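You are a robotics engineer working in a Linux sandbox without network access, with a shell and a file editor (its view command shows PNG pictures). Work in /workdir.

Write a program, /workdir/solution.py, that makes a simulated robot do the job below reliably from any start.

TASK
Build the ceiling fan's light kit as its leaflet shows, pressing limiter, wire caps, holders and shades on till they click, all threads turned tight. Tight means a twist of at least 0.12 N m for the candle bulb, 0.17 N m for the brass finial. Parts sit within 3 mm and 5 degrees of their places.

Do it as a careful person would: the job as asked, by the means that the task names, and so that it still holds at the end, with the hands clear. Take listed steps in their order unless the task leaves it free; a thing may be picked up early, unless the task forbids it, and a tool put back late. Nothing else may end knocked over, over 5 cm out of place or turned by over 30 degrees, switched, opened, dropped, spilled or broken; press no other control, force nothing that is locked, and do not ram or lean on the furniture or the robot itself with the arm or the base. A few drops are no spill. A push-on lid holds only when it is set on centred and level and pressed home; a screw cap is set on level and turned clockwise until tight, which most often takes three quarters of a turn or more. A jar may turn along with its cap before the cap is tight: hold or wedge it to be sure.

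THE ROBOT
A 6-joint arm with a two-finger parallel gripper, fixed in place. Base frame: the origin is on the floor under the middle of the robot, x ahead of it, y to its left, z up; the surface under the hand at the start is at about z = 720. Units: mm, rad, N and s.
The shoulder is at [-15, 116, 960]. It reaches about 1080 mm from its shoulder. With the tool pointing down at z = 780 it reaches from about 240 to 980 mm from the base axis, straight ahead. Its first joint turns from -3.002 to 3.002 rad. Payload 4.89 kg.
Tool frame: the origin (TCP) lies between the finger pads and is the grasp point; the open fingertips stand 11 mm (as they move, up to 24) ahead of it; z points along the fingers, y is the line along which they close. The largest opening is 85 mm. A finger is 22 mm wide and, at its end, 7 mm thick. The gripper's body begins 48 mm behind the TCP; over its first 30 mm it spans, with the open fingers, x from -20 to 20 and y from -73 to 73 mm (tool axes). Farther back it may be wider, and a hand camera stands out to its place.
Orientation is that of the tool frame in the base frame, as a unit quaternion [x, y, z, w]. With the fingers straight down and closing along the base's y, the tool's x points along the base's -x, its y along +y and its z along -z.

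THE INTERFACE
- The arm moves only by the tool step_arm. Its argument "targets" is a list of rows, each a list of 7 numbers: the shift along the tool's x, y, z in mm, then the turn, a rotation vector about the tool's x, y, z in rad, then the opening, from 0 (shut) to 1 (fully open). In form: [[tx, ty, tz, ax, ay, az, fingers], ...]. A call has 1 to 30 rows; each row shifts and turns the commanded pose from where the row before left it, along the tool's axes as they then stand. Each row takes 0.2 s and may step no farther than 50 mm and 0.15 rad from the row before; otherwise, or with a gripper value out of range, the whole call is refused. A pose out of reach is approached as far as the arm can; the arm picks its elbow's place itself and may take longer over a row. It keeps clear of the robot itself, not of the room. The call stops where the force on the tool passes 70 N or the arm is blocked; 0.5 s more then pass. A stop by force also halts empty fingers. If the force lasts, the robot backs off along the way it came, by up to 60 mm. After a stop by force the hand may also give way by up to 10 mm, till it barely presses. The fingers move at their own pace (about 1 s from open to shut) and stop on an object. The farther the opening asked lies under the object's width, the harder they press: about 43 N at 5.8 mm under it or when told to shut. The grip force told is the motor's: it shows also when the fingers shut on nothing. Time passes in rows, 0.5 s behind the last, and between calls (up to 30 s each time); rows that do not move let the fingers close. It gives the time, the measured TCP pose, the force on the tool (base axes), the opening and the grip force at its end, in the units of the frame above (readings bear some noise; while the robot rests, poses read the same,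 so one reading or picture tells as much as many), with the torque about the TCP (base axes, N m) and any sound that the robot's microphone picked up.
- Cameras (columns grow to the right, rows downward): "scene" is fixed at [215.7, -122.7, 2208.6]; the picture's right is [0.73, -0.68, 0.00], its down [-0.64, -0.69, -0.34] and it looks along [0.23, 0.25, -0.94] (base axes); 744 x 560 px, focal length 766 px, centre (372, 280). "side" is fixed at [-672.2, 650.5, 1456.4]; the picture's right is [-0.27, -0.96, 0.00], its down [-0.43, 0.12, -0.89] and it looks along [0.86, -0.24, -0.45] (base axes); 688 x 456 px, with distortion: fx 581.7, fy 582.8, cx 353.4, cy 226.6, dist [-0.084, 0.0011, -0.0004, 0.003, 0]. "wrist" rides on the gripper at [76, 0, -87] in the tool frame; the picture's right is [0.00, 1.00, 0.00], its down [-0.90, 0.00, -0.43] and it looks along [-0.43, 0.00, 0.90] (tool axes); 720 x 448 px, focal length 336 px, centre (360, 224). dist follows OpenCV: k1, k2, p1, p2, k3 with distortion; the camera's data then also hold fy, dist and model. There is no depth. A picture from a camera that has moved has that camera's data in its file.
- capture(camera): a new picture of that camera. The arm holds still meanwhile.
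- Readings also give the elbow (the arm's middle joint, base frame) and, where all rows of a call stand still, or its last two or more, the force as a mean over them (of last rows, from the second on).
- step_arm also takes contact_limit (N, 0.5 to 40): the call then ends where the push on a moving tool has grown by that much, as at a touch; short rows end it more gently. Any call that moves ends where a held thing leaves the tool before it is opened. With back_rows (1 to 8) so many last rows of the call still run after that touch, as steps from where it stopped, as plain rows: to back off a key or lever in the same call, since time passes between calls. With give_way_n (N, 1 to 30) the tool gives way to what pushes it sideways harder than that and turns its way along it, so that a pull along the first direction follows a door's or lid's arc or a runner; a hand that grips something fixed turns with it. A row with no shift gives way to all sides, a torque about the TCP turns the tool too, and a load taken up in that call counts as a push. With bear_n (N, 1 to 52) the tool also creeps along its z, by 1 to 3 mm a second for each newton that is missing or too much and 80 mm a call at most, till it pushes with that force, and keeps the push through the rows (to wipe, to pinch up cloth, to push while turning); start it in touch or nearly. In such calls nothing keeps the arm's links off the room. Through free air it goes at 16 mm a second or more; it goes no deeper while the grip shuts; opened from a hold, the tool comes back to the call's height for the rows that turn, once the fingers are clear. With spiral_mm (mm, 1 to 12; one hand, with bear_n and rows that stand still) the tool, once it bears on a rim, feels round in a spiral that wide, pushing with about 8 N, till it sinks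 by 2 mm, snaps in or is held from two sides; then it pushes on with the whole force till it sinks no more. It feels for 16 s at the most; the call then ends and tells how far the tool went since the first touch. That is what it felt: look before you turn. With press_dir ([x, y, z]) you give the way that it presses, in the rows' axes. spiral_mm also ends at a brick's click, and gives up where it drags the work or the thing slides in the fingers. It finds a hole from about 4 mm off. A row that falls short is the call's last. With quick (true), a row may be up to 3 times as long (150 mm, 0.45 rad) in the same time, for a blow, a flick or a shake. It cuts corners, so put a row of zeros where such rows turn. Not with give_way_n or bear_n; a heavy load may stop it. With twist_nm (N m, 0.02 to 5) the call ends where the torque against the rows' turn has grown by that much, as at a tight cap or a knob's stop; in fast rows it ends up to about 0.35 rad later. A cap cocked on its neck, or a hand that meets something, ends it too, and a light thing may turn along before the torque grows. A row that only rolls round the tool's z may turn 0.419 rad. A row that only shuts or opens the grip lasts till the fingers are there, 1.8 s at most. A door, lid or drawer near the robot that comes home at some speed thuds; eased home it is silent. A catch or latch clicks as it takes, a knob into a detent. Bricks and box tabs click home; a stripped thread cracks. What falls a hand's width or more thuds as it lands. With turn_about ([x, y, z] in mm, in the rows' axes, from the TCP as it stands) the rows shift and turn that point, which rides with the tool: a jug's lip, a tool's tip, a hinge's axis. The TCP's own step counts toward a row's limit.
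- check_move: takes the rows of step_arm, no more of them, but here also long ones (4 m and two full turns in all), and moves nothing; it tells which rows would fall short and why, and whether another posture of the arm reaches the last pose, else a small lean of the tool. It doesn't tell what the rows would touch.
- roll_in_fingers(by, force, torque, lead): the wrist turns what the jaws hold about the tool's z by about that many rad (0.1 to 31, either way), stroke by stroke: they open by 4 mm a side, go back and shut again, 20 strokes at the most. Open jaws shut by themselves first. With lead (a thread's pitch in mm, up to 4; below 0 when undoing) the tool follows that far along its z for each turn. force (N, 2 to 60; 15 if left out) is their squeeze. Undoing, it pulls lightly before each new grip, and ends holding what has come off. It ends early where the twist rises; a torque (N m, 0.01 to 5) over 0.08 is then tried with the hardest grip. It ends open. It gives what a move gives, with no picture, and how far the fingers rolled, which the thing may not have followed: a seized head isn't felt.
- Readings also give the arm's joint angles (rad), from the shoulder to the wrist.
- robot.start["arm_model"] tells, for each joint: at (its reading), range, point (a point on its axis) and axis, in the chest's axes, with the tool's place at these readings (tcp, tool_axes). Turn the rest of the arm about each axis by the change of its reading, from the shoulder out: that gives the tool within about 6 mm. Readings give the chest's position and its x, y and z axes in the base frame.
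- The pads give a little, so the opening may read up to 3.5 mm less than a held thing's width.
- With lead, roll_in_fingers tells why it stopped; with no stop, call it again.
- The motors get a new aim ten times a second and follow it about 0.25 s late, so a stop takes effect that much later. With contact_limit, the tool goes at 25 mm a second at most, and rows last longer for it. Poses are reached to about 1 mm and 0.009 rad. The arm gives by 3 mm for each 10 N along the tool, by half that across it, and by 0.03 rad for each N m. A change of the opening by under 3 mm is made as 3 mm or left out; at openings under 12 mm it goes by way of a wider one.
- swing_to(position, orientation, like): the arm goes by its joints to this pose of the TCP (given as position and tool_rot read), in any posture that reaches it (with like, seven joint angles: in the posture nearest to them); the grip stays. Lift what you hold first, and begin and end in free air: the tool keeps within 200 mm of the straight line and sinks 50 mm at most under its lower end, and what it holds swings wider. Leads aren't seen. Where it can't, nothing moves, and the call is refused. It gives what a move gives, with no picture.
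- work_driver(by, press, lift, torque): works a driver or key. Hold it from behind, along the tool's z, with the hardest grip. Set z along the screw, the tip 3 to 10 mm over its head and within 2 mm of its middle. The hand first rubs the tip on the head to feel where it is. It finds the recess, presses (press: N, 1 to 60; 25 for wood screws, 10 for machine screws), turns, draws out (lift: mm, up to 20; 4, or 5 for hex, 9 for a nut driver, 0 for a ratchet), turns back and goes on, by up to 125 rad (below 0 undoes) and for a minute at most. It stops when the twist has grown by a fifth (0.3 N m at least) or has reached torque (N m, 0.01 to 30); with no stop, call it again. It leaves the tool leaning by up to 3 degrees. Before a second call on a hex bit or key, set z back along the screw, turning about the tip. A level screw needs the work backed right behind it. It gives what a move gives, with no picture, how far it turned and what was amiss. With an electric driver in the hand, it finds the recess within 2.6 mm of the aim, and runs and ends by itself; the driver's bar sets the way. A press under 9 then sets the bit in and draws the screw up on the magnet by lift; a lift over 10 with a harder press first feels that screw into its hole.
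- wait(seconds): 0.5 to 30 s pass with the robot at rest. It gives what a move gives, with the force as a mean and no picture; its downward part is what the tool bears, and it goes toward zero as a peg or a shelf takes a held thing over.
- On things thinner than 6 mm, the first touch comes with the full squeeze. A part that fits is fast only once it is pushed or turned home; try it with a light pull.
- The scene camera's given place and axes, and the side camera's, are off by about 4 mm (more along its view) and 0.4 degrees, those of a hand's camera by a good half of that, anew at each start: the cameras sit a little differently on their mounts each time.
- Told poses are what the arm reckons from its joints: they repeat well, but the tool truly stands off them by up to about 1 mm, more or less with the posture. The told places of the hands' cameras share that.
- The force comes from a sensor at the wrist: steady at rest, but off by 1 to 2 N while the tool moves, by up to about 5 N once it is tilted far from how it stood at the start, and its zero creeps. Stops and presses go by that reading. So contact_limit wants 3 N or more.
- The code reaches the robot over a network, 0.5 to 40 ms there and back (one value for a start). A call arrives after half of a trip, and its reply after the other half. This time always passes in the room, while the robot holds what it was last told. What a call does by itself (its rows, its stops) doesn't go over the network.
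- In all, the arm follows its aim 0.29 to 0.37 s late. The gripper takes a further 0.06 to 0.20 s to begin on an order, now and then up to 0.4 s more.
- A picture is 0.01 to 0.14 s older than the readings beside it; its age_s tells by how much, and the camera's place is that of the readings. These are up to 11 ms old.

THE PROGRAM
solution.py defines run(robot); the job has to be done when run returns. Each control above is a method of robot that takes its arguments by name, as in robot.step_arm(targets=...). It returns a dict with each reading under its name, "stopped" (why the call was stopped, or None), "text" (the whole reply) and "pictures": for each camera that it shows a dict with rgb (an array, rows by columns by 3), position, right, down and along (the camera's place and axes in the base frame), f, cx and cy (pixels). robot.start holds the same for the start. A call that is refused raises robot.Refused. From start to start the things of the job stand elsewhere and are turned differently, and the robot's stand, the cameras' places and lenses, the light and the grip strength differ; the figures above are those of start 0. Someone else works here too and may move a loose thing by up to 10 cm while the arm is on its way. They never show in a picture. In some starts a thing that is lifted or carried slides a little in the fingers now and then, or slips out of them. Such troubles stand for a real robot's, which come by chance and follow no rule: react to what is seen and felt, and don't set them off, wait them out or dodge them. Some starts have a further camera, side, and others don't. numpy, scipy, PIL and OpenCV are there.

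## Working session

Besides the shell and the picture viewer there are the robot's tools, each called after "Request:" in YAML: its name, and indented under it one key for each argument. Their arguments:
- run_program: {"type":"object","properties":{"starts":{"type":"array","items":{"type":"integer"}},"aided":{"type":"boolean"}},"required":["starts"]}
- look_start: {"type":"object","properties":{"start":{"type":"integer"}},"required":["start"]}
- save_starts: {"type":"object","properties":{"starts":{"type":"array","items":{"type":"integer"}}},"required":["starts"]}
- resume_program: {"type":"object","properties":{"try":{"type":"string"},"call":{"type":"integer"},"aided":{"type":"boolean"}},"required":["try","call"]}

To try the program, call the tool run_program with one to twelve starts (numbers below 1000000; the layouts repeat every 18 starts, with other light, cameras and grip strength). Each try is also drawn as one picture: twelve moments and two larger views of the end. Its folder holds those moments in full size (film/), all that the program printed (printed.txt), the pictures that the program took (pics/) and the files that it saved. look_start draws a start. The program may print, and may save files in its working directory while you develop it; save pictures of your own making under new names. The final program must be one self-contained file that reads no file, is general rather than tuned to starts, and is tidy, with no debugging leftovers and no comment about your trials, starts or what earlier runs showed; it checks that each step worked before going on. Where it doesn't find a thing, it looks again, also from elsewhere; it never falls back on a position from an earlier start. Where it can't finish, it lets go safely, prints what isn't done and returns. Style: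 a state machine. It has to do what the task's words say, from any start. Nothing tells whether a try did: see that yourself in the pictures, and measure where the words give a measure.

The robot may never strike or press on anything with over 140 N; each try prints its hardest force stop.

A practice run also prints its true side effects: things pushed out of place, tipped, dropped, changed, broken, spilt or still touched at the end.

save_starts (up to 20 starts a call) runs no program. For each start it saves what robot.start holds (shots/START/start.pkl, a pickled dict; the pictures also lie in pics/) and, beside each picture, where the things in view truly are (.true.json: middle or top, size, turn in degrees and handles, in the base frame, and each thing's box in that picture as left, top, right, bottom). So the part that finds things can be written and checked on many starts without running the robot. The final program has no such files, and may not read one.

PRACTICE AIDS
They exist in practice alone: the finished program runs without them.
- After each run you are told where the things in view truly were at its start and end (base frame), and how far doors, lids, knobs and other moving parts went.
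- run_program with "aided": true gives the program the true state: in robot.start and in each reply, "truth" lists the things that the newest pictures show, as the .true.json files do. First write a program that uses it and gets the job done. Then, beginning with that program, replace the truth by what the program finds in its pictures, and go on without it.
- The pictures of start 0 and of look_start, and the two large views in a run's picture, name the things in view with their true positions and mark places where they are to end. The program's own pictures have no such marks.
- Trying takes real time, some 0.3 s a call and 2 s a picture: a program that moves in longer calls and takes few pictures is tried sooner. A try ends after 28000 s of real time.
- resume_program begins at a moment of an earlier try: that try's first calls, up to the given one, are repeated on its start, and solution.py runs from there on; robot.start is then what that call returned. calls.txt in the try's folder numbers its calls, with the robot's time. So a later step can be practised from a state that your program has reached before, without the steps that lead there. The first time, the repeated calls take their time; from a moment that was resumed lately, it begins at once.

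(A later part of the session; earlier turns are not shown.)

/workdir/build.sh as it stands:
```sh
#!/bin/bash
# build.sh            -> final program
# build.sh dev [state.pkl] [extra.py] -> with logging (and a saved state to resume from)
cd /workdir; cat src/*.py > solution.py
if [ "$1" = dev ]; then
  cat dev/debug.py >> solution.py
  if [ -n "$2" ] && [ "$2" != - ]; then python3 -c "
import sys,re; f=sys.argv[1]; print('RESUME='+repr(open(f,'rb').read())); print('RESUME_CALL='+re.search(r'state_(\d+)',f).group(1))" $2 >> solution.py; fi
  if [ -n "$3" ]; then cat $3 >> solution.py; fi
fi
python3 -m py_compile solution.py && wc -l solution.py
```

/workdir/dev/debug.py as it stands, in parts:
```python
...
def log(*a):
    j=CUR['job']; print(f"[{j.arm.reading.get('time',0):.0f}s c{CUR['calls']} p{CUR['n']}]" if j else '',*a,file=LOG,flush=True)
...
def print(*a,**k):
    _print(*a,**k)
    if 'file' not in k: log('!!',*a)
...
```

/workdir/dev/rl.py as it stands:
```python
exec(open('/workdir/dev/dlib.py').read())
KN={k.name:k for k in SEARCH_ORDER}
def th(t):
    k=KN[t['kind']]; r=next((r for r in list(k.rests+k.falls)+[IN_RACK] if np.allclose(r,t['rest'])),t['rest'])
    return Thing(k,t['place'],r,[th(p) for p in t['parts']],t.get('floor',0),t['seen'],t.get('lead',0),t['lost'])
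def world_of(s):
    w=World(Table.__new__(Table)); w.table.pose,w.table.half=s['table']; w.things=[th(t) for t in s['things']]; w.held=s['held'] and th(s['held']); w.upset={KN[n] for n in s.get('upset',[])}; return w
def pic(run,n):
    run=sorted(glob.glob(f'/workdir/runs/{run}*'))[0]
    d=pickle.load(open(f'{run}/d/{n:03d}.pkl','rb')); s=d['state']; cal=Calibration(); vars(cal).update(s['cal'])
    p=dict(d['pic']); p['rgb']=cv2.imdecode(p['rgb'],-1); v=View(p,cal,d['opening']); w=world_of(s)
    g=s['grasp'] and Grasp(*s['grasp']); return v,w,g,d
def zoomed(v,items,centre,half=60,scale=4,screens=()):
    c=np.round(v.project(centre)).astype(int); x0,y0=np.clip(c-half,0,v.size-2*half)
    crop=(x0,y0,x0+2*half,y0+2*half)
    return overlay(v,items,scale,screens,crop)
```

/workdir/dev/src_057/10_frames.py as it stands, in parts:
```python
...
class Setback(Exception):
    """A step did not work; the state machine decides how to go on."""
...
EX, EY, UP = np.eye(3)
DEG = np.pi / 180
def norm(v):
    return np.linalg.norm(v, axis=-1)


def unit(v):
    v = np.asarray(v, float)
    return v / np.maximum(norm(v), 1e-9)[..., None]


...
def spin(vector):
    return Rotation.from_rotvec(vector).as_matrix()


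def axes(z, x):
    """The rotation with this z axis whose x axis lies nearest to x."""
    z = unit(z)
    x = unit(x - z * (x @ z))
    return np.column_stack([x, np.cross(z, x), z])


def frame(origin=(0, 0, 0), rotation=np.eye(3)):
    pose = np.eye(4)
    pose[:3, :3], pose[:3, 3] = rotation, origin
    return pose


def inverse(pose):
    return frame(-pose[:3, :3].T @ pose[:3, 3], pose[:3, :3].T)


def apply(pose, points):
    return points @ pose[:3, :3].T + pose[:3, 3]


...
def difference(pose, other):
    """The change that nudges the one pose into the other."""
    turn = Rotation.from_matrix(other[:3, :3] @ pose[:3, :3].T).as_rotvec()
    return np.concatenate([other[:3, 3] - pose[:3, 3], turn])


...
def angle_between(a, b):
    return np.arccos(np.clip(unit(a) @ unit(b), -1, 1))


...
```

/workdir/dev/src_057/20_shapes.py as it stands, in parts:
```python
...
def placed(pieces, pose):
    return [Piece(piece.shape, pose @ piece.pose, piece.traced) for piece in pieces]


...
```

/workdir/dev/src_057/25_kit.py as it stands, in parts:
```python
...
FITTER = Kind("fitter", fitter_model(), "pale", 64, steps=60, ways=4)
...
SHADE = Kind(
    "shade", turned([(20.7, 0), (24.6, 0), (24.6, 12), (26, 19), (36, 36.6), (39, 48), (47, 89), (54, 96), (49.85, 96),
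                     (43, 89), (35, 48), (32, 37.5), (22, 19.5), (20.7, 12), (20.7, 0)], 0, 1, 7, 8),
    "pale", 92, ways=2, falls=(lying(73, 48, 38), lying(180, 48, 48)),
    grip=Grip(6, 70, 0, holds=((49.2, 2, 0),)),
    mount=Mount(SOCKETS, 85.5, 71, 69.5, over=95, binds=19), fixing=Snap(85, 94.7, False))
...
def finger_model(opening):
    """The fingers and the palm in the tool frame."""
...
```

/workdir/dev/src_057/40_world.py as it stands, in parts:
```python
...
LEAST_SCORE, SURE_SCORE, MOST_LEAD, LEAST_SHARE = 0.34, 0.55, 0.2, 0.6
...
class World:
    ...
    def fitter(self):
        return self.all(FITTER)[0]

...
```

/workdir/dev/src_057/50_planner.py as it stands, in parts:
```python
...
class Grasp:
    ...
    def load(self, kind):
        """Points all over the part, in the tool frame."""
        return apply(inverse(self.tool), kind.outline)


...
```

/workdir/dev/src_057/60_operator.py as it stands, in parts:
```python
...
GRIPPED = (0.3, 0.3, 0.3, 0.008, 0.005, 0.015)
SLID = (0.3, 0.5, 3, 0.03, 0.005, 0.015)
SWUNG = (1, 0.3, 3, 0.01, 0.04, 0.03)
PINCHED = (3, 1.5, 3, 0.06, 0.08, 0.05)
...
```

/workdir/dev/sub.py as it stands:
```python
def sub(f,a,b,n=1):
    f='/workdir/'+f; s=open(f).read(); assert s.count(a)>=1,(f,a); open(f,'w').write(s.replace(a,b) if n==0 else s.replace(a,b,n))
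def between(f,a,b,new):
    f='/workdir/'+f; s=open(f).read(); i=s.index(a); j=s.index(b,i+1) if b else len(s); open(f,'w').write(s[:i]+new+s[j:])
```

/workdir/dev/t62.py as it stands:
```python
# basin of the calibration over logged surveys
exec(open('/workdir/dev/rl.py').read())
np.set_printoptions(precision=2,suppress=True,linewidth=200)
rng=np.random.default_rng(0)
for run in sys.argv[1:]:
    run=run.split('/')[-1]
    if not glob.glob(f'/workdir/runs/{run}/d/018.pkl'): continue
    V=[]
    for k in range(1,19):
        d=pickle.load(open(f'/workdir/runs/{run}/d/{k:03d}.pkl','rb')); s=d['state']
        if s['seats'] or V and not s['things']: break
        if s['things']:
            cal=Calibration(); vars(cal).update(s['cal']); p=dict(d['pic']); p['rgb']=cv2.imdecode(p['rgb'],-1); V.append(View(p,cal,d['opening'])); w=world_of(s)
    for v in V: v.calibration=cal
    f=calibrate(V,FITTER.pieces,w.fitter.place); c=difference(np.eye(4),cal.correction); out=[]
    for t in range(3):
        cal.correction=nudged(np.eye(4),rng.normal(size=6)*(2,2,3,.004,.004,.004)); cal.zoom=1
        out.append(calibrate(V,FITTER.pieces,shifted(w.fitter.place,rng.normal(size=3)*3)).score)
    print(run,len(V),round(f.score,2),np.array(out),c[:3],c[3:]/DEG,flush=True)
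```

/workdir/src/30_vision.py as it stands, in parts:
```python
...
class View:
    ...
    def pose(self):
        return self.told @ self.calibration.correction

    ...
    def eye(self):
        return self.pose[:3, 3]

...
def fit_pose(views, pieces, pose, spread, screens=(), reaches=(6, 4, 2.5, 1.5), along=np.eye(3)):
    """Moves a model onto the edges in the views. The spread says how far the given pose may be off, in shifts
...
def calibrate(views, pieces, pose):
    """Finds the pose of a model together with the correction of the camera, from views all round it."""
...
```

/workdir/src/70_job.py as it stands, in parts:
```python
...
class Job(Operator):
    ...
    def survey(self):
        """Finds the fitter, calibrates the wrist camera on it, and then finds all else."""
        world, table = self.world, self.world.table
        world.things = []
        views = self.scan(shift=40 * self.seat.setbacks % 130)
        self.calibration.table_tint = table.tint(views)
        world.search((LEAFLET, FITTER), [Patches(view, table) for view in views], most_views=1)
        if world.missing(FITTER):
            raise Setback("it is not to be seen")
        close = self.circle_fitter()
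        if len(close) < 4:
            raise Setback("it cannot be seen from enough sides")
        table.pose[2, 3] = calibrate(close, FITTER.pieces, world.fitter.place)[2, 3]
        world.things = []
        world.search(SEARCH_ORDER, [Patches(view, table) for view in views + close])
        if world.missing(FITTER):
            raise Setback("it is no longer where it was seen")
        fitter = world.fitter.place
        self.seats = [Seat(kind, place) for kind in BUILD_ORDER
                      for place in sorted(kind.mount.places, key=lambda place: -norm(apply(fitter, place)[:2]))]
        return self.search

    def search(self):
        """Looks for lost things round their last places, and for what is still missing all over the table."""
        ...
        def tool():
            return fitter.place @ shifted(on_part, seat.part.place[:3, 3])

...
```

```bash
cd /workdir; cat > /tmp/e.py <<'E'
exec(open('dev/sub.py').read())
sub('src/70_job.py','''        table.pose[2, 3] = calibrate(close, FITTER.pieces, world.fitter.place)[2, 3]
        world.things = []
''','''        fit = calibrate(close, FITTER.pieces, world.fitter.place)
        if fit.score < LEAST_SCORE:
            self.calibration.correction, self.calibration.zoom = np.eye(4), 1.0
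            raise Setback("the pictures of it do not agree")
        table.pose[2, 3], world.things = fit.pose[2, 3], []
''')
E
python3 /tmp/e.py
cat > dev/t63.py <<'E'
# in-hand shade fits with a loose prior
exec(open('/workdir/dev/rl.py').read())
import re
np.set_printoptions(precision=1,suppress=True,linewidth=200)
for run in sorted(glob.glob('/workdir/runs/04[5-9]_start*')+glob.glob('/workdir/runs/057_start*')):
    kind=None; seen=set()
    for l in open(run+'/log.txt'):
        if 'FETCH' in l: kind=l.split('FETCH ')[1][:5]; first=None
        m=re.search(r' p(\d+)\].*in hand.*still ([\d.]+) slid ([\d.]+)',l)
        if m and kind=='shade':
            n=int(m[1])+1
            if first is None: first=pickle.load(open(f'{run}/d/{n:03d}.pkl','rb'))['before']
            if float(m[2])<0.35 and id(first) not in seen:
                seen.add(id(first))
                v,w,g,d=pic(run.split('/')[-1],n); tool=v.tool; pieces=placed(SHADE.pieces,inverse(first)); pads=placed(finger_model(d['opening']-2.5),tool)
                down=unit(-tool[2,:3]*(1,0,1)); along=tool[:3,:3]@axes(down,np.cross(EY,down))
                fs=[fit_pose([v],pieces,tool@frame(down*s,spin((rx,ry,0))),(4,4,4,.1,.1,.05),pads,(8,6,4,2.5,1.5),along) for s in (0,5,10,15) for rx in (0,.15,-.15) for ry in (0,.15,-.15)]
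                f=max(fs,key=score_of); c=difference(np.eye(4),inverse(tool)@f.pose)
                P=f.pose@inverse(first); P0=tool@inverse(first)
                print(run[-11:],n,m[2],m[3],'best %.2f'%f.score,sum(x.score>f.score-.03 for x in fs),c[:3],c[3:]/DEG,'side',np.sign(tool[2,1]),'o',d['opening'],'foot',P[:3,3]-P0[:3,3],'tilt',round(angle_between(P[:3,2],P0[:3,2])/DEG),flush=True)
E
python3 dev/t63.py
```

```text
045_start14 137 0.33 0.51 best 0.51 1 [-1.3 -0.5  0.7] [-0.3  0.4  0.7] side 1.0 o 3.6 foot [ 0.6 -0.3 -0.5] tilt 1
045_start16 119 0.34 0.47 best 0.47 2 [-1.2  0.1  1.3] [-0.1  0.6 -0.6] side -1.0 o 4.0 foot [-0.1  0.3 -1.4] tilt 1
045_start16 127 0.34 0.58 best 0.58 2 [-0.4 -0.3  0.5] [0.8 0.  0.2] side 1.0 o 5.6 foot [-0.7  1.2 -1.2] tilt 1
045_start16 135 0.34 0.55 best 0.55 2 [ 0.1 -0.3  1.5] [ 0.3 -0.2  0.6] side 1.0 o 5.2 foot [ 0.2  0.3 -1.7] tilt 0
045_start24 116 0.27 0.66 best 0.49 1 [-0.7 -0.2  5.3] [-2.  -0.4 -0.3] side -1.0 o 2.6 foot [-0.9 -1.4 -6.4] tilt 2
046_start27 126 0.33 0.49 best 0.49 2 [-0.5 -0.   0.6] [-0.6  0.  -0.7] side -1.0 o 5.6 foot [-0.8 -0.3 -1. ] tilt 1
046_start30 125 0.21 0.21 best 0.23 3 [-0.3  1.8 -4.1] [ 0.2 -4.  -0.8] side -1.0 o 4.5 foot [-8.2  1.8  3.3] tilt 3Traceback (most recent call last):
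  File "/workdir/dev/t63.py", line 7, in <module>
    for l in open(run+'/log.txt'):
             ~~~~^^^^^^^^^^^^^^^^
FileNotFoundError: [Errno 2] No such file or directory: '/workdir/runs/047_start0/log.txt'
```

```bash
cd /workdir; sed -i "s/04\[5-9\]_start/04[89]_start/" dev/t63.py; python3 dev/t63.py; cat > /tmp/v.py <<'E'
exec(open('/workdir/dev/rl.py').read())
ims=[]
for run,n in (('057_start55',138),('057_start55',145),('046_start30',125)):
    v,w,g,d=pic(run,n); P=v.tool@inverse(g.tool)
    ims.append(zoomed(v,[(SHADE.pieces,P)],apply(P,UP*80),half=150,scale=2))
import inspect
cv2.imwrite('/workdir/v/m.png',np.hstack(ims)[...,::-1])
E
grep -n "def overlay" -A12 dev/dlib.py; python3 /tmp/v.py
```

```text
048_start36 148 0.12 0.42 best 0.64 2 [-0.4 -0.2  7.6] [2.4 0.1 0.2] side 1.0 o 2.3 foot [ 0.4 -1.  -9. ] tilt 2
049_start39 130 0.32 0.74 best 0.73 3 [0.7 0.3 0.9] [-0.3 -1.2  0.4] side -1.0 o 4.8 foot [ 0.4  1.4 -1.2] tilt 1
057_start48 134 0.25 0.70 best 0.70 3 [ 0.2 -0.4  3.2] [ 0.3 -0.8 -0.3] side 1.0 o 2.9 foot [ 0.1  1.3 -3.4] tilt 1
057_start55 138 0.14 0.45 best 0.64 2 [-0.6  0.1  8.5] [-2.7 -0.   0. ] side -1.0 o 2.4 foot [  1.1  -0.3 -10. ] tilt 3
10:def overlay(view,items,scale=2,screens=(),crop=None):
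11-    im=cv2.resize(view.rgb[...,::-1],None,fx=scale,fy=scale,interpolation=cv2.INTER_CUBIC)
12-    for pieces,pose in items:
13-        t=Trace(view,pieces,pose,screens)
14-        if not len(t): continue
15-        px,n=t.drawn(pose); o,w=t.match(pose,2.0); g=w*np.exp(-(o/0.9)**2)
16-        for q,a in zip(px,g): cv2.circle(im,tuple(np.round((q+0.5)*scale*4-2).astype(int)),4,(0,255,0) if a>0.4 else (0,0,255),-1,cv2.LINE_AA,2)
17-    if crop is not None: im=im[crop[1]*scale:crop[3]*scale,crop[0]*scale:crop[2]*scale]
18-    return im
19-def tile(ims,cols,name='/workdir/v/m.png'):
20-    h=max(i.shape[0] for i in ims); w=max(i.shape[1] for i in ims); out=np.zeros((h*((len(ims)+cols-1)//cols),w*cols,3),np.uint8)
21-    for k,i in enumerate(ims): out[k//cols*h:k//cols*h+i.shape[0],k%cols*w:k%cols*w+i.shape[1]]=i
22-    cv2.imwrite(name,out)
```

```bash
cd /workdir; cat > /tmp/v.py <<'E'
exec(open('/workdir/dev/rl.py').read())
np.set_printoptions(precision=2,suppress=True,linewidth=200)
for run,n in (('057_start55',138),('057_start55',139),('057_start55',141),('048_start36',148),('045_start24',116),('046_start30',125),('057_start48',134)):
    v,w,g,d=pic(run,n); first=d['before']; tool=v.tool; pieces=placed(SHADE.pieces,inverse(first)); pads=placed(finger_model(d['opening']-2.5),tool)
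    down=unit(-tool[2,:3]*(1,0,1)); along=tool[:3,:3]@axes(down,np.cross(EY,down))
    for pr in (PINCHED,(3,.5,3,.06,.08,.05),(3,.5,2,.03,.08,.05)):
      print(run,n,np.array([fit_pose([v],pieces,tool@frame(down*s),pr,pads,along=along).score for s in range(0,15,2)]))
E
python3 /tmp/v.py
```

```text
057_start55 138 [0.18 0.18 0.28 0.32 0.45 0.45 0.64 0.64]
057_start55 138 [0.17 0.18 0.32 0.33 0.45 0.45 0.64 0.64]
057_start55 138 [0.17 0.17 0.32 0.33 0.45 0.45 0.64 0.64]
057_start55 139 [0.17 0.2  0.26 0.31 0.32 0.65 0.65 0.65]
057_start55 139 [0.18 0.2  0.27 0.32 0.33 0.65 0.65 0.65]
057_start55 139 [0.18 0.2  0.27 0.33 0.32 0.65 0.65 0.65]
057_start55 141 [0.18 0.21 0.26 0.29 0.45 0.64 0.64 0.64]
057_start55 141 [0.18 0.21 0.25 0.3  0.45 0.64 0.64 0.64]
057_start55 141 [0.17 0.21 0.25 0.31 0.45 0.64 0.64 0.64]
048_start36 148 [0.18 0.18 0.35 0.4  0.42 0.42 0.65 0.64]
048_start36 148 [0.19 0.17 0.35 0.42 0.42 0.42 0.65 0.64]
048_start36 148 [0.19 0.17 0.35 0.42 0.42 0.42 0.64 0.64]
045_start24 116 [0.29 0.34 0.42 0.42 0.66 0.4  0.38 0.23]
045_start24 116 [0.31 0.35 0.42 0.42 0.66 0.4  0.37 0.24]
045_start24 116 [0.31 0.35 0.42 0.42 0.66 0.39 0.37 0.23]
046_start30 125 [0.21 0.21 0.18 0.19 0.16 0.15 0.15 0.11]
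046_start30 125 [0.21 0.21 0.18 0.19 0.16 0.15 0.15 0.11]
046_start30 125 [0.21 0.21 0.18 0.19 0.16 0.15 0.15 0.11]
057_start48 134 [0.42 0.7  0.7  0.7  0.7  0.36 0.27 0.25]
057_start48 134 [0.42 0.7  0.7  0.7  0.7  0.36 0.27 0.25]
057_start48 134 [0.42 0.7  0.7  0.7  0.7  0.36 0.27 0.25]
```

View /workdir/v/m.png

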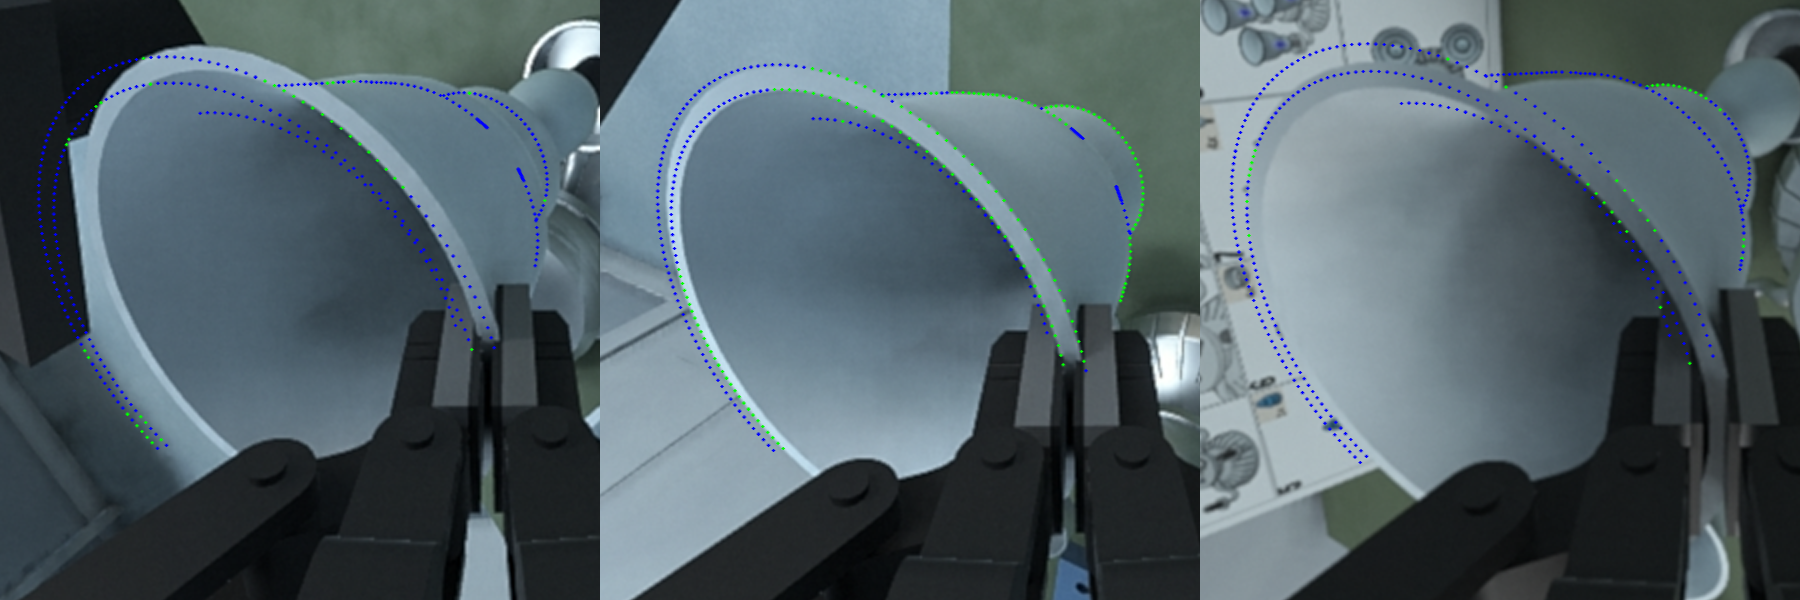

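```bash
cd /workdir; cat > /tmp/v.py <<'E'
exec(open('/workdir/dev/rl.py').read())
np.set_printoptions(precision=2,suppress=True,linewidth=200)
for run,n in (('046_start30',125),('046_start30',126)):
    v,w,g,d=pic(run,n); first=d['before']; tool=v.tool; pieces=placed(SHADE.pieces,inverse(first)); pads=placed(finger_model(d['opening']-2.5),tool)
    down=unit(-tool[2,:3]*(1,0,1)); along=tool[:3,:3]@axes(down,np.cross(EY,down))
    R=[]
    for x in (-6,-3,0,3,6):
      for sw in (-.3,-.2,-.1,0,.1,.2,.3):
        for s in (-3,0,3,6):
            f=fit_pose([v],pieces,tool@frame(down*s+EX*x,spin(EY*sw)),PINCHED,pads,along=along); c=difference(np.eye(4),inverse(tool)@f.pose); R.append((round(f.score,2),x,sw,s,*c[:3],*c[3:]/DEG))
    print(np.array(sorted(R)[-6:]))
E
python3 /tmp/v.py; grep -n " p12[3-7]\]" runs/046_start30/log.txt | cut -c1-170 | grep -v "saw fitter\|CHOOSE"
```

```text
[[ 0.31  0.   -0.1   0.   -0.83  1.76 -0.71 -0.08 -1.6  -1.55]
 [ 0.36 -3.   -0.1   3.   -2.33  1.78  0.51 -0.1  -0.03 -0.4 ]
 [ 0.45 -3.    0.    3.   -2.91  1.95  1.37 -0.05  1.28 -0.13]
 [ 0.46 -3.    0.    0.   -2.85  1.96  1.35 -0.06  1.26 -0.19]
 [ 0.46 -3.    0.    6.   -2.91  1.95  1.39 -0.05  1.28 -0.14]
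 [ 0.47 -6.    0.    6.   -4.18  1.88  1.53 -0.01  1.83  1.2 ]]
[[ 0.34  0.   -0.1   0.   -0.92  1.81 -0.41 -0.11 -1.26 -1.61]
 [ 0.37 -3.   -0.1   3.   -2.3   1.81  0.29 -0.11 -0.14 -0.39]
 [ 0.46 -6.    0.    6.   -4.32  1.94  1.35 -0.06  1.96  1.37]
 [ 0.46 -3.    0.    0.   -2.88  1.97  1.27 -0.09  1.27 -0.15]
 [ 0.46 -3.    0.    3.   -2.89  1.96  1.28 -0.08  1.28 -0.14]
 [ 0.46 -3.    0.    6.   -2.9   1.96  1.29 -0.08  1.28 -0.14]]
459:[1758s c660 p123]    saw shade [-2.4  0.7 -0.5 -0.2  0.1  4. ] score 0.67 n348 
460:[1763s c663 p124]    saw shade [ 0.4  0.5 -0.7  0.1 -0.   4.1] score 0.66 n386 
461:[1768s c665 p124]    feel short -0.2 F [2.1, 0.8, 0.0]
462:[1772s c667 p124] CARRY shade real 1898s
463:[1780s c670 p124]    in hand: origin moved (tool axes) [0. 0. 0. 0. 0. 0.] still 0.21 slid 0.21 370 SLID 
465:[1784s c672 p125] INSERT shade real 1912s
466:[1784s c673 p125]    in hand: origin moved (tool axes) [0. 0. 0. 0. 0. 0.] still 0.18 slid 0.20 368 SLID 
468:[1793s c676 p126]    step_arm {'contact_limit': 4} [675.3, 261.3, 895.5] F [1.1, 0.0, -0.3] o 4.5 stopped in row 6: the force on the tool changed by as much as was as
469:[1796s c677 p126]    feel short 18.5 F [1.4, 0.1, -0.4]
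471:[1799s c679 p126] SNAP shade real 1934s
473:[1801s c681 p127]    part off home [0.  0.1 1.5] tilt 0.1 6 0.7 400 
```

```bash
cd /workdir; grep -n "do not agree" src/70_job.py; grep -n "match_as_whole" src/30_vision.py; grep -n "for slide in" -B2 -A8 src/60_operator.py
```

```text
89:            raise Setback("the pictures of it do not agree")
140:    def match_as_whole(self, pose, reach):
215:            matches.append(trace.match_as_whole(pose, reach) if reach > 9 else trace.match(pose, reach))
59-        still = fit_pose([view], pieces, tool, firm, pads, (3, 2, 1.5, 1.5), along)
60-        starts = [tool @ frame(down * slide, spin(EY * swing))
61:                  for slide in (0, 4, 8) for swing in ((0, -0.15, 0.15) if part.upright else (0,))]
62-        slid = max((fit_pose([view], pieces, start, loose, pads, along=along) for start in starts), key=score_of)
63-        points = self.taken.load(part.kind)
64-        pixels = norm(view.project(apply(slid.pose, points)) - view.project(apply(tool, points))).mean()
65-        moved = pixels > (2.4 if part.kind in (LIMITER, CAP) else 4)
66-        best = slid if moved and slid.score > max(still.score + 0.15, 0.45) and slid.count > 20 else still
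67-        if best.score > LEAST_SCORE:
68-            self.grasp = Grasp(self.taken.tool @ inverse(best.pose) @ tool, self.taken.width)
69-        if best is slid:
```

```bash
cd /workdir
cat > dev/t64.py <<'E'
# replay in-hand fits: old slide guesses against wider ones
exec(open('/workdir/dev/rl.py').read())
np.set_printoptions(precision=1,suppress=True,linewidth=200)
N=0
for run in sys.argv[1:]:
    for f in sorted(glob.glob(run+'/d/*.pkl')):
        d=pickle.load(open(f,'rb'))
        if not d['state']['held']: continue
        n=int(f[-7:-4]); v,w,g,d=pic(run.split('/')[-1],n); part=w.held; tool=v.tool; N+=1
        pieces=placed(part.kind.pieces,inverse(d['before'])); pads=placed(finger_model(d['opening']-2.5),tool)
        down=unit(-tool[2,:3]*(1,0,1)); along=tool[:3,:3]@axes(down,np.cross(EY,down))
        firm, loose = (PINCHED, PINCHED) if part.kind is SHADE else (GRIPPED, SWUNG if part.upright else SLID)
        still=fit_pose([v],pieces,tool,firm,pads,(3,2,1.5,1.5),along)
        def best(S): return max((fit_pose([v],pieces,tool@frame(down*s,spin(EY*sw)),loose,pads,along=along) for s in S for sw in ((0,-.15,.15) if part.upright else (0,))),key=score_of)
        a,b=best((0,4,8)),best((0,3,6,9,12,15))
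        ok=lambda f:f.score>max(still.score+.15,.45) and f.count>20
        ca,cb=(difference(np.eye(4),inverse(tool)@f.pose) for f in (a,b))
        if ok(a)!=ok(b) and norm(cb[:3])>1.5 or ok(b) and norm((ca-cb)[:3])>1 or still.score<.3 and not ok(b):
            print(run[-11:],n,part.kind.name,'still %.2f old %.2f new %.2f'%(still.score,a.score,b.score),b.count,ca[:3],cb[:3],cb[3:]/DEG,flush=True)
print(N)
E
(python3 dev/t64.py runs/057_start* runs/055_start10 > /tmp/a.log 2>&1 &); python3 dev/t64.py runs/048_start* > /tmp/b.log 2>&1; sleep 20; cat /tmp/a.log /tmp/b.log | cut -c1-150
```

```text
057_start49 20 limiter still 0.63 old 0.99 new 0.99 20 [-1.7 -0.   2.7] [-1.5 -0.   2.5] [ 0.   0.6 -0.1]
057_start50 104 bulb still 0.24 old 0.44 new 0.45 147 [ 3.9 -0.1  4. ] [ 4.  -0.1  4.1] [ 0.1 -0.   0. ]
057_start50 105 bulb still 0.19 old 0.45 new 0.48 140 [4.2 0.1 4. ] [ 3.5 -0.4  3. ] [-0.6 -0.   1.1]
057_start55 138 shade still 0.14 old 0.45 new 0.64 354 [0.2 0.5 6.3] [-0.3  0.   8.7] [-2.7 -0.1 -0.2]
057_start55 139 shade still 0.14 old 0.32 new 0.65 354 [1.1 1.  2.3] [-0.2  0.2  8.1] [-2.7 -0.2 -0.3]
057_start55 140 shade still 0.11 old 0.33 new 0.64 354 [1.  1.  2.9] [-0.2  0.1  8.6] [-2.7  0.  -0.4]
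057_start55 141 shade still 0.15 old 0.45 new 0.64 355 [0.1 0.5 6.4] [-0.2  0.1  8.4] [-2.7  0.  -0.3]
057_start55 142 shade still 0.11 old 0.37 new 0.63 356 [0.7 0.7 4.5] [-0.2  0.1  8.6] [-2.7  0.  -0.3]
057_start55 143 shade still 0.13 old 0.35 new 0.66 354 [0.9 0.8 3.5] [-0.1  0.1  8.4] [-2.7 -0.  -0.4]
057_start55 144 shade still 0.07 old 0.45 new 0.73 352 [0.  0.7 5.7] [-0.7  0.3  8. ] [-2.8  0.3  0.2]
057_start55 145 shade still 0.08 old 0.45 new 0.74 354 [0.  0.7 5.7] [-0.8  0.3  8. ] [-2.8  0.4  0.3]
055_start10 55 holder still 0.23 old 0.22 new 0.22 165 [0.1 0.  0.5] [0.1 0.  0.5] [ 0.2 -0.1  0.2]
055_start10 76 holder still 0.23 old 0.22 new 0.22 172 [-0.   0.   0.2] [-0.   0.   0.2] [ 0.  -0.   0.1]
055_start10 109 bulb still 0.16 old 0.16 new 0.55 164 [-0.4  0.  -0.3] [13.   0.1 10.9] [-0.4 -0.   0.3]
055_start10 110 bulb still 0.14 old 0.16 new 0.66 165 [ 6.2 -0.2  5.1] [13.3  0.1 11.1] [-0.5  0.   0.5]
055_start10 111 bulb still 0.15 old 0.18 new 0.55 164 [ 5.7 -0.1  4.7] [13.1  0.1 11. ] [-0.3 -0.   0.2]
055_start10 112 bulb still 0.11 old 0.15 new 0.65 165 [ 6.3 -0.2  5.2] [13.4  0.1 11.2] [-0.4 -0.   0.4]
055_start10 113 bulb still 0.15 old 0.18 new 0.51 164 [ 5.8 -0.4  4.8] [13.2  0.1 11.1] [-0.4 -0.   0.3]
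055_start10 114 bulb still 0.08 old 0.13 new 0.14 126 [-1.3  0.   1.4] [-1.3 -0.1  1.4] [ 0.3 -0.  -0.4]
055_start10 120 bulb still 0.29 old 0.40 new 0.40 124 [2.5 0.2 2.5] [2.5 0.2 2.5] [ 0.5 -0.1 -0.9]
055_start10 121 bulb still 0.23 old 0.39 new 0.40 126 [2.9 0.1 2.7] [2.9 0.1 2.6] [ 0.5 -0.  -0.7]
055_start10 122 bulb still 0.23 old 0.44 new 0.43 126 [3.  0.4 2.9] [3.  0.4 2.8] [ 0.8 -0.1 -1.3]
055_start10 123 bulb still 0.24 old 0.43 new 0.49 129 [3.1 0.1 3. ] [3.4 0.2 3.2] [ 0.2  0.  -0.4]
055_start10 152 bulb still 0.25 old 0.39 new 0.40 132 [1.2 0.7 0.8] [1.7 0.6 1. ] [-0.1  0.  -0.6]
055_start10 153 bulb still 0.24 old 0.40 new 0.36 131 [3.4 0.2 1.9] [1.5 0.6 1. ] [-0.  -0.  -0.7]
055_start10 163 bulb still 0.21 old 0.40 new 0.40 128 [ 3.7 -0.   3.4] [3.8 0.  3.5] [-0.2 -0.   0.2]
055_start10 164 bulb still 0.22 old 0.42 new 0.44 128 [ 3.4 -0.   3.1] [ 3.5 -0.1  3.1] [-0.2 -0.   0.3]
055_start10 165 bulb still 0.24 old 0.40 new 0.38 130 [4.2 0.  3.9] [ 4.1 -0.   3.8] [-0.7 -0.1  0.9]
055_start10 166 bulb still 0.21 old 0.38 new 0.40 128 [ 4.7 -0.1  3.9] [3.7 0.1 3.3] [-0.4 -0.   0.4]
055_start10 167 bulb still 0.22 old 0.42 new 0.42 133 [4.3 0.  4. ] [4.3 0.  4. ] [-0.6 -0.1  0.7]
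055_start10 168 bulb still 0.22 old 0.38 new 0.37 124 [ 4.9 -0.1  4. ] [ 2.4 -0.9  2.1] [-0.8 -0.1  1.8]
055_start10 169 bulb still 0.13 old 0.31 new 0.31 133 [ 3.2 -1.2 -2.7] [ 3.2 -1.2 -2.7] [1.3 0.1 3.6]
048_start28 22 limiter still 0.49 old 0.64 new 0.63 55 [-0.6  0.1  1.2] [-1.9  0.   1.4] [-0.2  1.6  0.9]
048_start31 104 bulb still 0.14 old 0.18 new 0.18 174 [-0.3  0.4 -1.5] [-0.3  0.4 -1.5] [-1.2  0.  -0.2]
048_start36 20 limiter still 0.47 old 0.61 new 0.63 58 [-1.2  0.1  3.9] [-1.3  0.1  4.1] [-0.1 -0.4  0.3]
048_start36 26 limiter still 0.38 old 0.66 new 0.65 58 [-0.7 -0.   3.4] [0.6 0.  3. ] [ 0.  -4.5  0.2]
048_start36 148 shade still 0.12 old 0.42 new 0.65 367 [ 0.1 -0.6  5.3] [-0.4 -0.2  7.7] [2.4 0.1 0.2]
048_start36 149 shade still 0.11 old 0.41 new 0.64 368 [ 0.1 -0.5  5.4] [-0.3 -0.2  7.4] [2.5 0.  0.2]
287
```

```bash
cd /workdir; cat > /tmp/e.py <<'E'
exec(open('dev/sub.py').read())
f='src/60_operator.py'
sub(f,'for slide in (0, 4, 8) for','for slide in range(0, 17, 2) for')
sub(f,'max(still.score + 0.15, 0.45)','max(still.score + 0.15, LEAST_SCORE)')
f='dev/t64.py'
sub(f,'best((0,3,6,9,12,15))','best(range(0,17,2))')
sub(f,'ok=lambda f:f.score>max(still.score+.15,.45) and f.count>20','ok=lambda f:f.score>max(still.score+.15,.45 if f is a else .34) and f.count>20')
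E
python3 /tmp/e.py; (python3 dev/t64.py runs/049_start* > /tmp/a.log 2>&1 &); timeout 560 python3 dev/t64.py runs/046_start* > /tmp/b.log 2>&1; sleep 10; cat /tmp/a.log /tmp/b.log | cut -c1-150
```

```text
049_start39 34 wire cap still 0.22 old 0.41 new 0.41 61 [-0.   0.1 -3.1] [-0.   0.1 -3.1] [-0.2  0.   0.3]
049_start42 97 bulb still 0.00 old 0.57 new 0.57 7 [-0.   0.1 -1.8] [-0.   0.1 -1.8] [-0.2 -0.   0. ]
049_start45 43 wire cap still 0.05 old 0.89 new 0.89 19 [ 2.1 -0.   1.6] [ 2.1 -0.   1.6] [-0.4 -0.   0.5]
049_start45 44 wire cap still 0.15 old 0.70 new 0.70 19 [ 2.1 -0.   1.7] [ 2.1 -0.   1.7] [-0.2 -0.   0.4]
049_start46 22 limiter still 0.34 old 0.58 new 0.62 52 [-1.8  0.   2.7] [-0.5  0.   2.6] [-0. -1.  0.]
049_start47 154 bulb still 0.26 old 0.38 new 0.44 7 [-0.   0.1  1.5] [-0.1  0.1  1.7] [-0.3 -0.   0. ]
293
046_start27 33 wire cap still 0.16 old 0.21 new 0.27 46 [0.5 0.  0.3] [12.2 -0.3  6.9] [ 0.9 -0.  -0.8]
046_start28 22 limiter still 0.40 old 0.63 new 0.65 56 [0.8 0.1 2.5] [-0.7  0.1  2.9] [-0.1 -0.8  0.2]
046_start29 85 bulb still 0.33 old 0.33 new 0.51 23 [-0. -0.  0.] [ 0.1  0.  16.7] [-0.1  0.  -0. ]
046_start30 66 holder still 0.25 old 0.31 new 0.37 431 [-1.5  0.7  4.9] [-1.2  0.6  4.7] [-1.1 -5.1 -0.9]
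046_start30 75 holder still 0.23 old 0.44 new 0.44 425 [-2.1  0.8  2.8] [-2.1  0.8  2.8] [-1.4 -0.3  0. ]
046_start30 76 holder still 0.26 old 0.34 new 0.34 418 [-1.5  0.9  4.5] [-1.5  0.9  4.5] [-0.7 -5.2 -0.5]
046_start30 83 holder still 0.23 old 0.31 new 0.31 423 [-1.3  0.7  4.2] [-1.3  0.7  4.2] [-1.1 -5.1 -0.8]
046_start30 84 holder still 0.24 old 0.42 new 0.42 431 [-2.1  0.7  3.2] [-2.1  0.7  3.2] [-1.4 -1.6 -0.2]
046_start30 107 bulb still 0.29 old 0.30 new 0.30 138 [0.7 0.9 1. ] [0.7 0.9 1. ] [-0.5 -0.  -0.2]
046_start30 108 bulb still 0.29 old 0.34 new 0.34 136 [-0.1  1.5  0.1] [-0.1  1.5  0.1] [-0.2 -0.  -1. ]
046_start30 117 bulb still 0.15 old 0.34 new 0.34 137 [1.2 0.9 0.9] [1.2 0.9 0.9] [-1.  -0.   0.4]
046_start30 118 bulb still 0.22 old 0.28 new 0.34 133 [-0.   1.   0.3] [1.1 0.5 0.9] [ 0.1 -0.  -0.6]
046_start30 119 bulb still 0.29 old 0.28 new 0.34 133 [-0.   1.   0.4] [1.1 0.5 0.9] [ 0.  -0.  -0.5]
046_start30 125 shade still 0.21 old 0.21 new 0.22 411 [ 0.9  0.2 -2.2] [0.4 1.7 0.1] [0.  8.9 0.7]
046_start30 126 shade still 0.18 old 0.20 new 0.20 411 [ 0.9  0.2 -2.3] [ 0.6  1.7 -0.3] [0.2 8.8 0.9]
046_start33 21 limiter still 0.38 old 0.59 new 0.61 69 [ 0.7 -0.1  1.2] [ 0.9 -0.1 19. ] [ 0.1 -8.7  0.3]
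308
```

```bash
cd /workdir; cat > /tmp/e.py <<'E'
exec(open('dev/sub.py').read())
f='src/60_operator.py'
sub(f,'''        starts = [tool @ frame(down * slide, spin(EY * swing))
                  for slide in range(0, 17, 2) for swing in ((0, -0.15, 0.15) if part.upright else (0,))]
''','''        starts = [tool @ frame(down * slide, spin(EY * swing))
                  for slide in (range(0, 17, 2) if part.kind is SHADE else (0, 4, 8))
                  for swing in ((0, -0.15, 0.15) if part.upright else (0,))]
''')
sub(f,'''        best = slid if moved and slid.score > max(still.score + 0.15, LEAST_SCORE) and slid.count > 20 else still
''','''        needed = max(still.score + 0.15, LEAST_SCORE if slid.count > 100 else 0.45)
        best = slid if moved and slid.score > needed and slid.count > 20 else still
''')
E
python3 /tmp/e.py; python3 dev/t62.py runs/046_start30 runs/045_start16; python3 - <<'E'
exec(open('/workdir/dev/rl.py').read())
for r in ('046_start30','045_start16'):
    c=difference(np.eye(4),pic(r,60)[0].calibration.correction); print(r,c[:3].round(2),(c[3:]/DEG).round(2))
E
```

```text
046_start30 7 0.53 [0.53 0.53 0.53] [-3.21 -2.65  3.57] [ 0.26 -0.39 -0.  ]
045_start16 7 0.53 [0.53 0.53 0.53] [ 1.75  1.65 -7.  ] [ 0.12 -0.02 -0.2 ]
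046_start30 [-1.57 -1.85  3.86] [ 0.23 -0.47 -0.24]
045_start16 [ 1.75  1.65 -7.  ] [ 0.12 -0.02 -0.19]
```

```bash
cd /workdir; ./build.sh dev; cp -r src dev/src_058
```

```text
2393 solution.py
```

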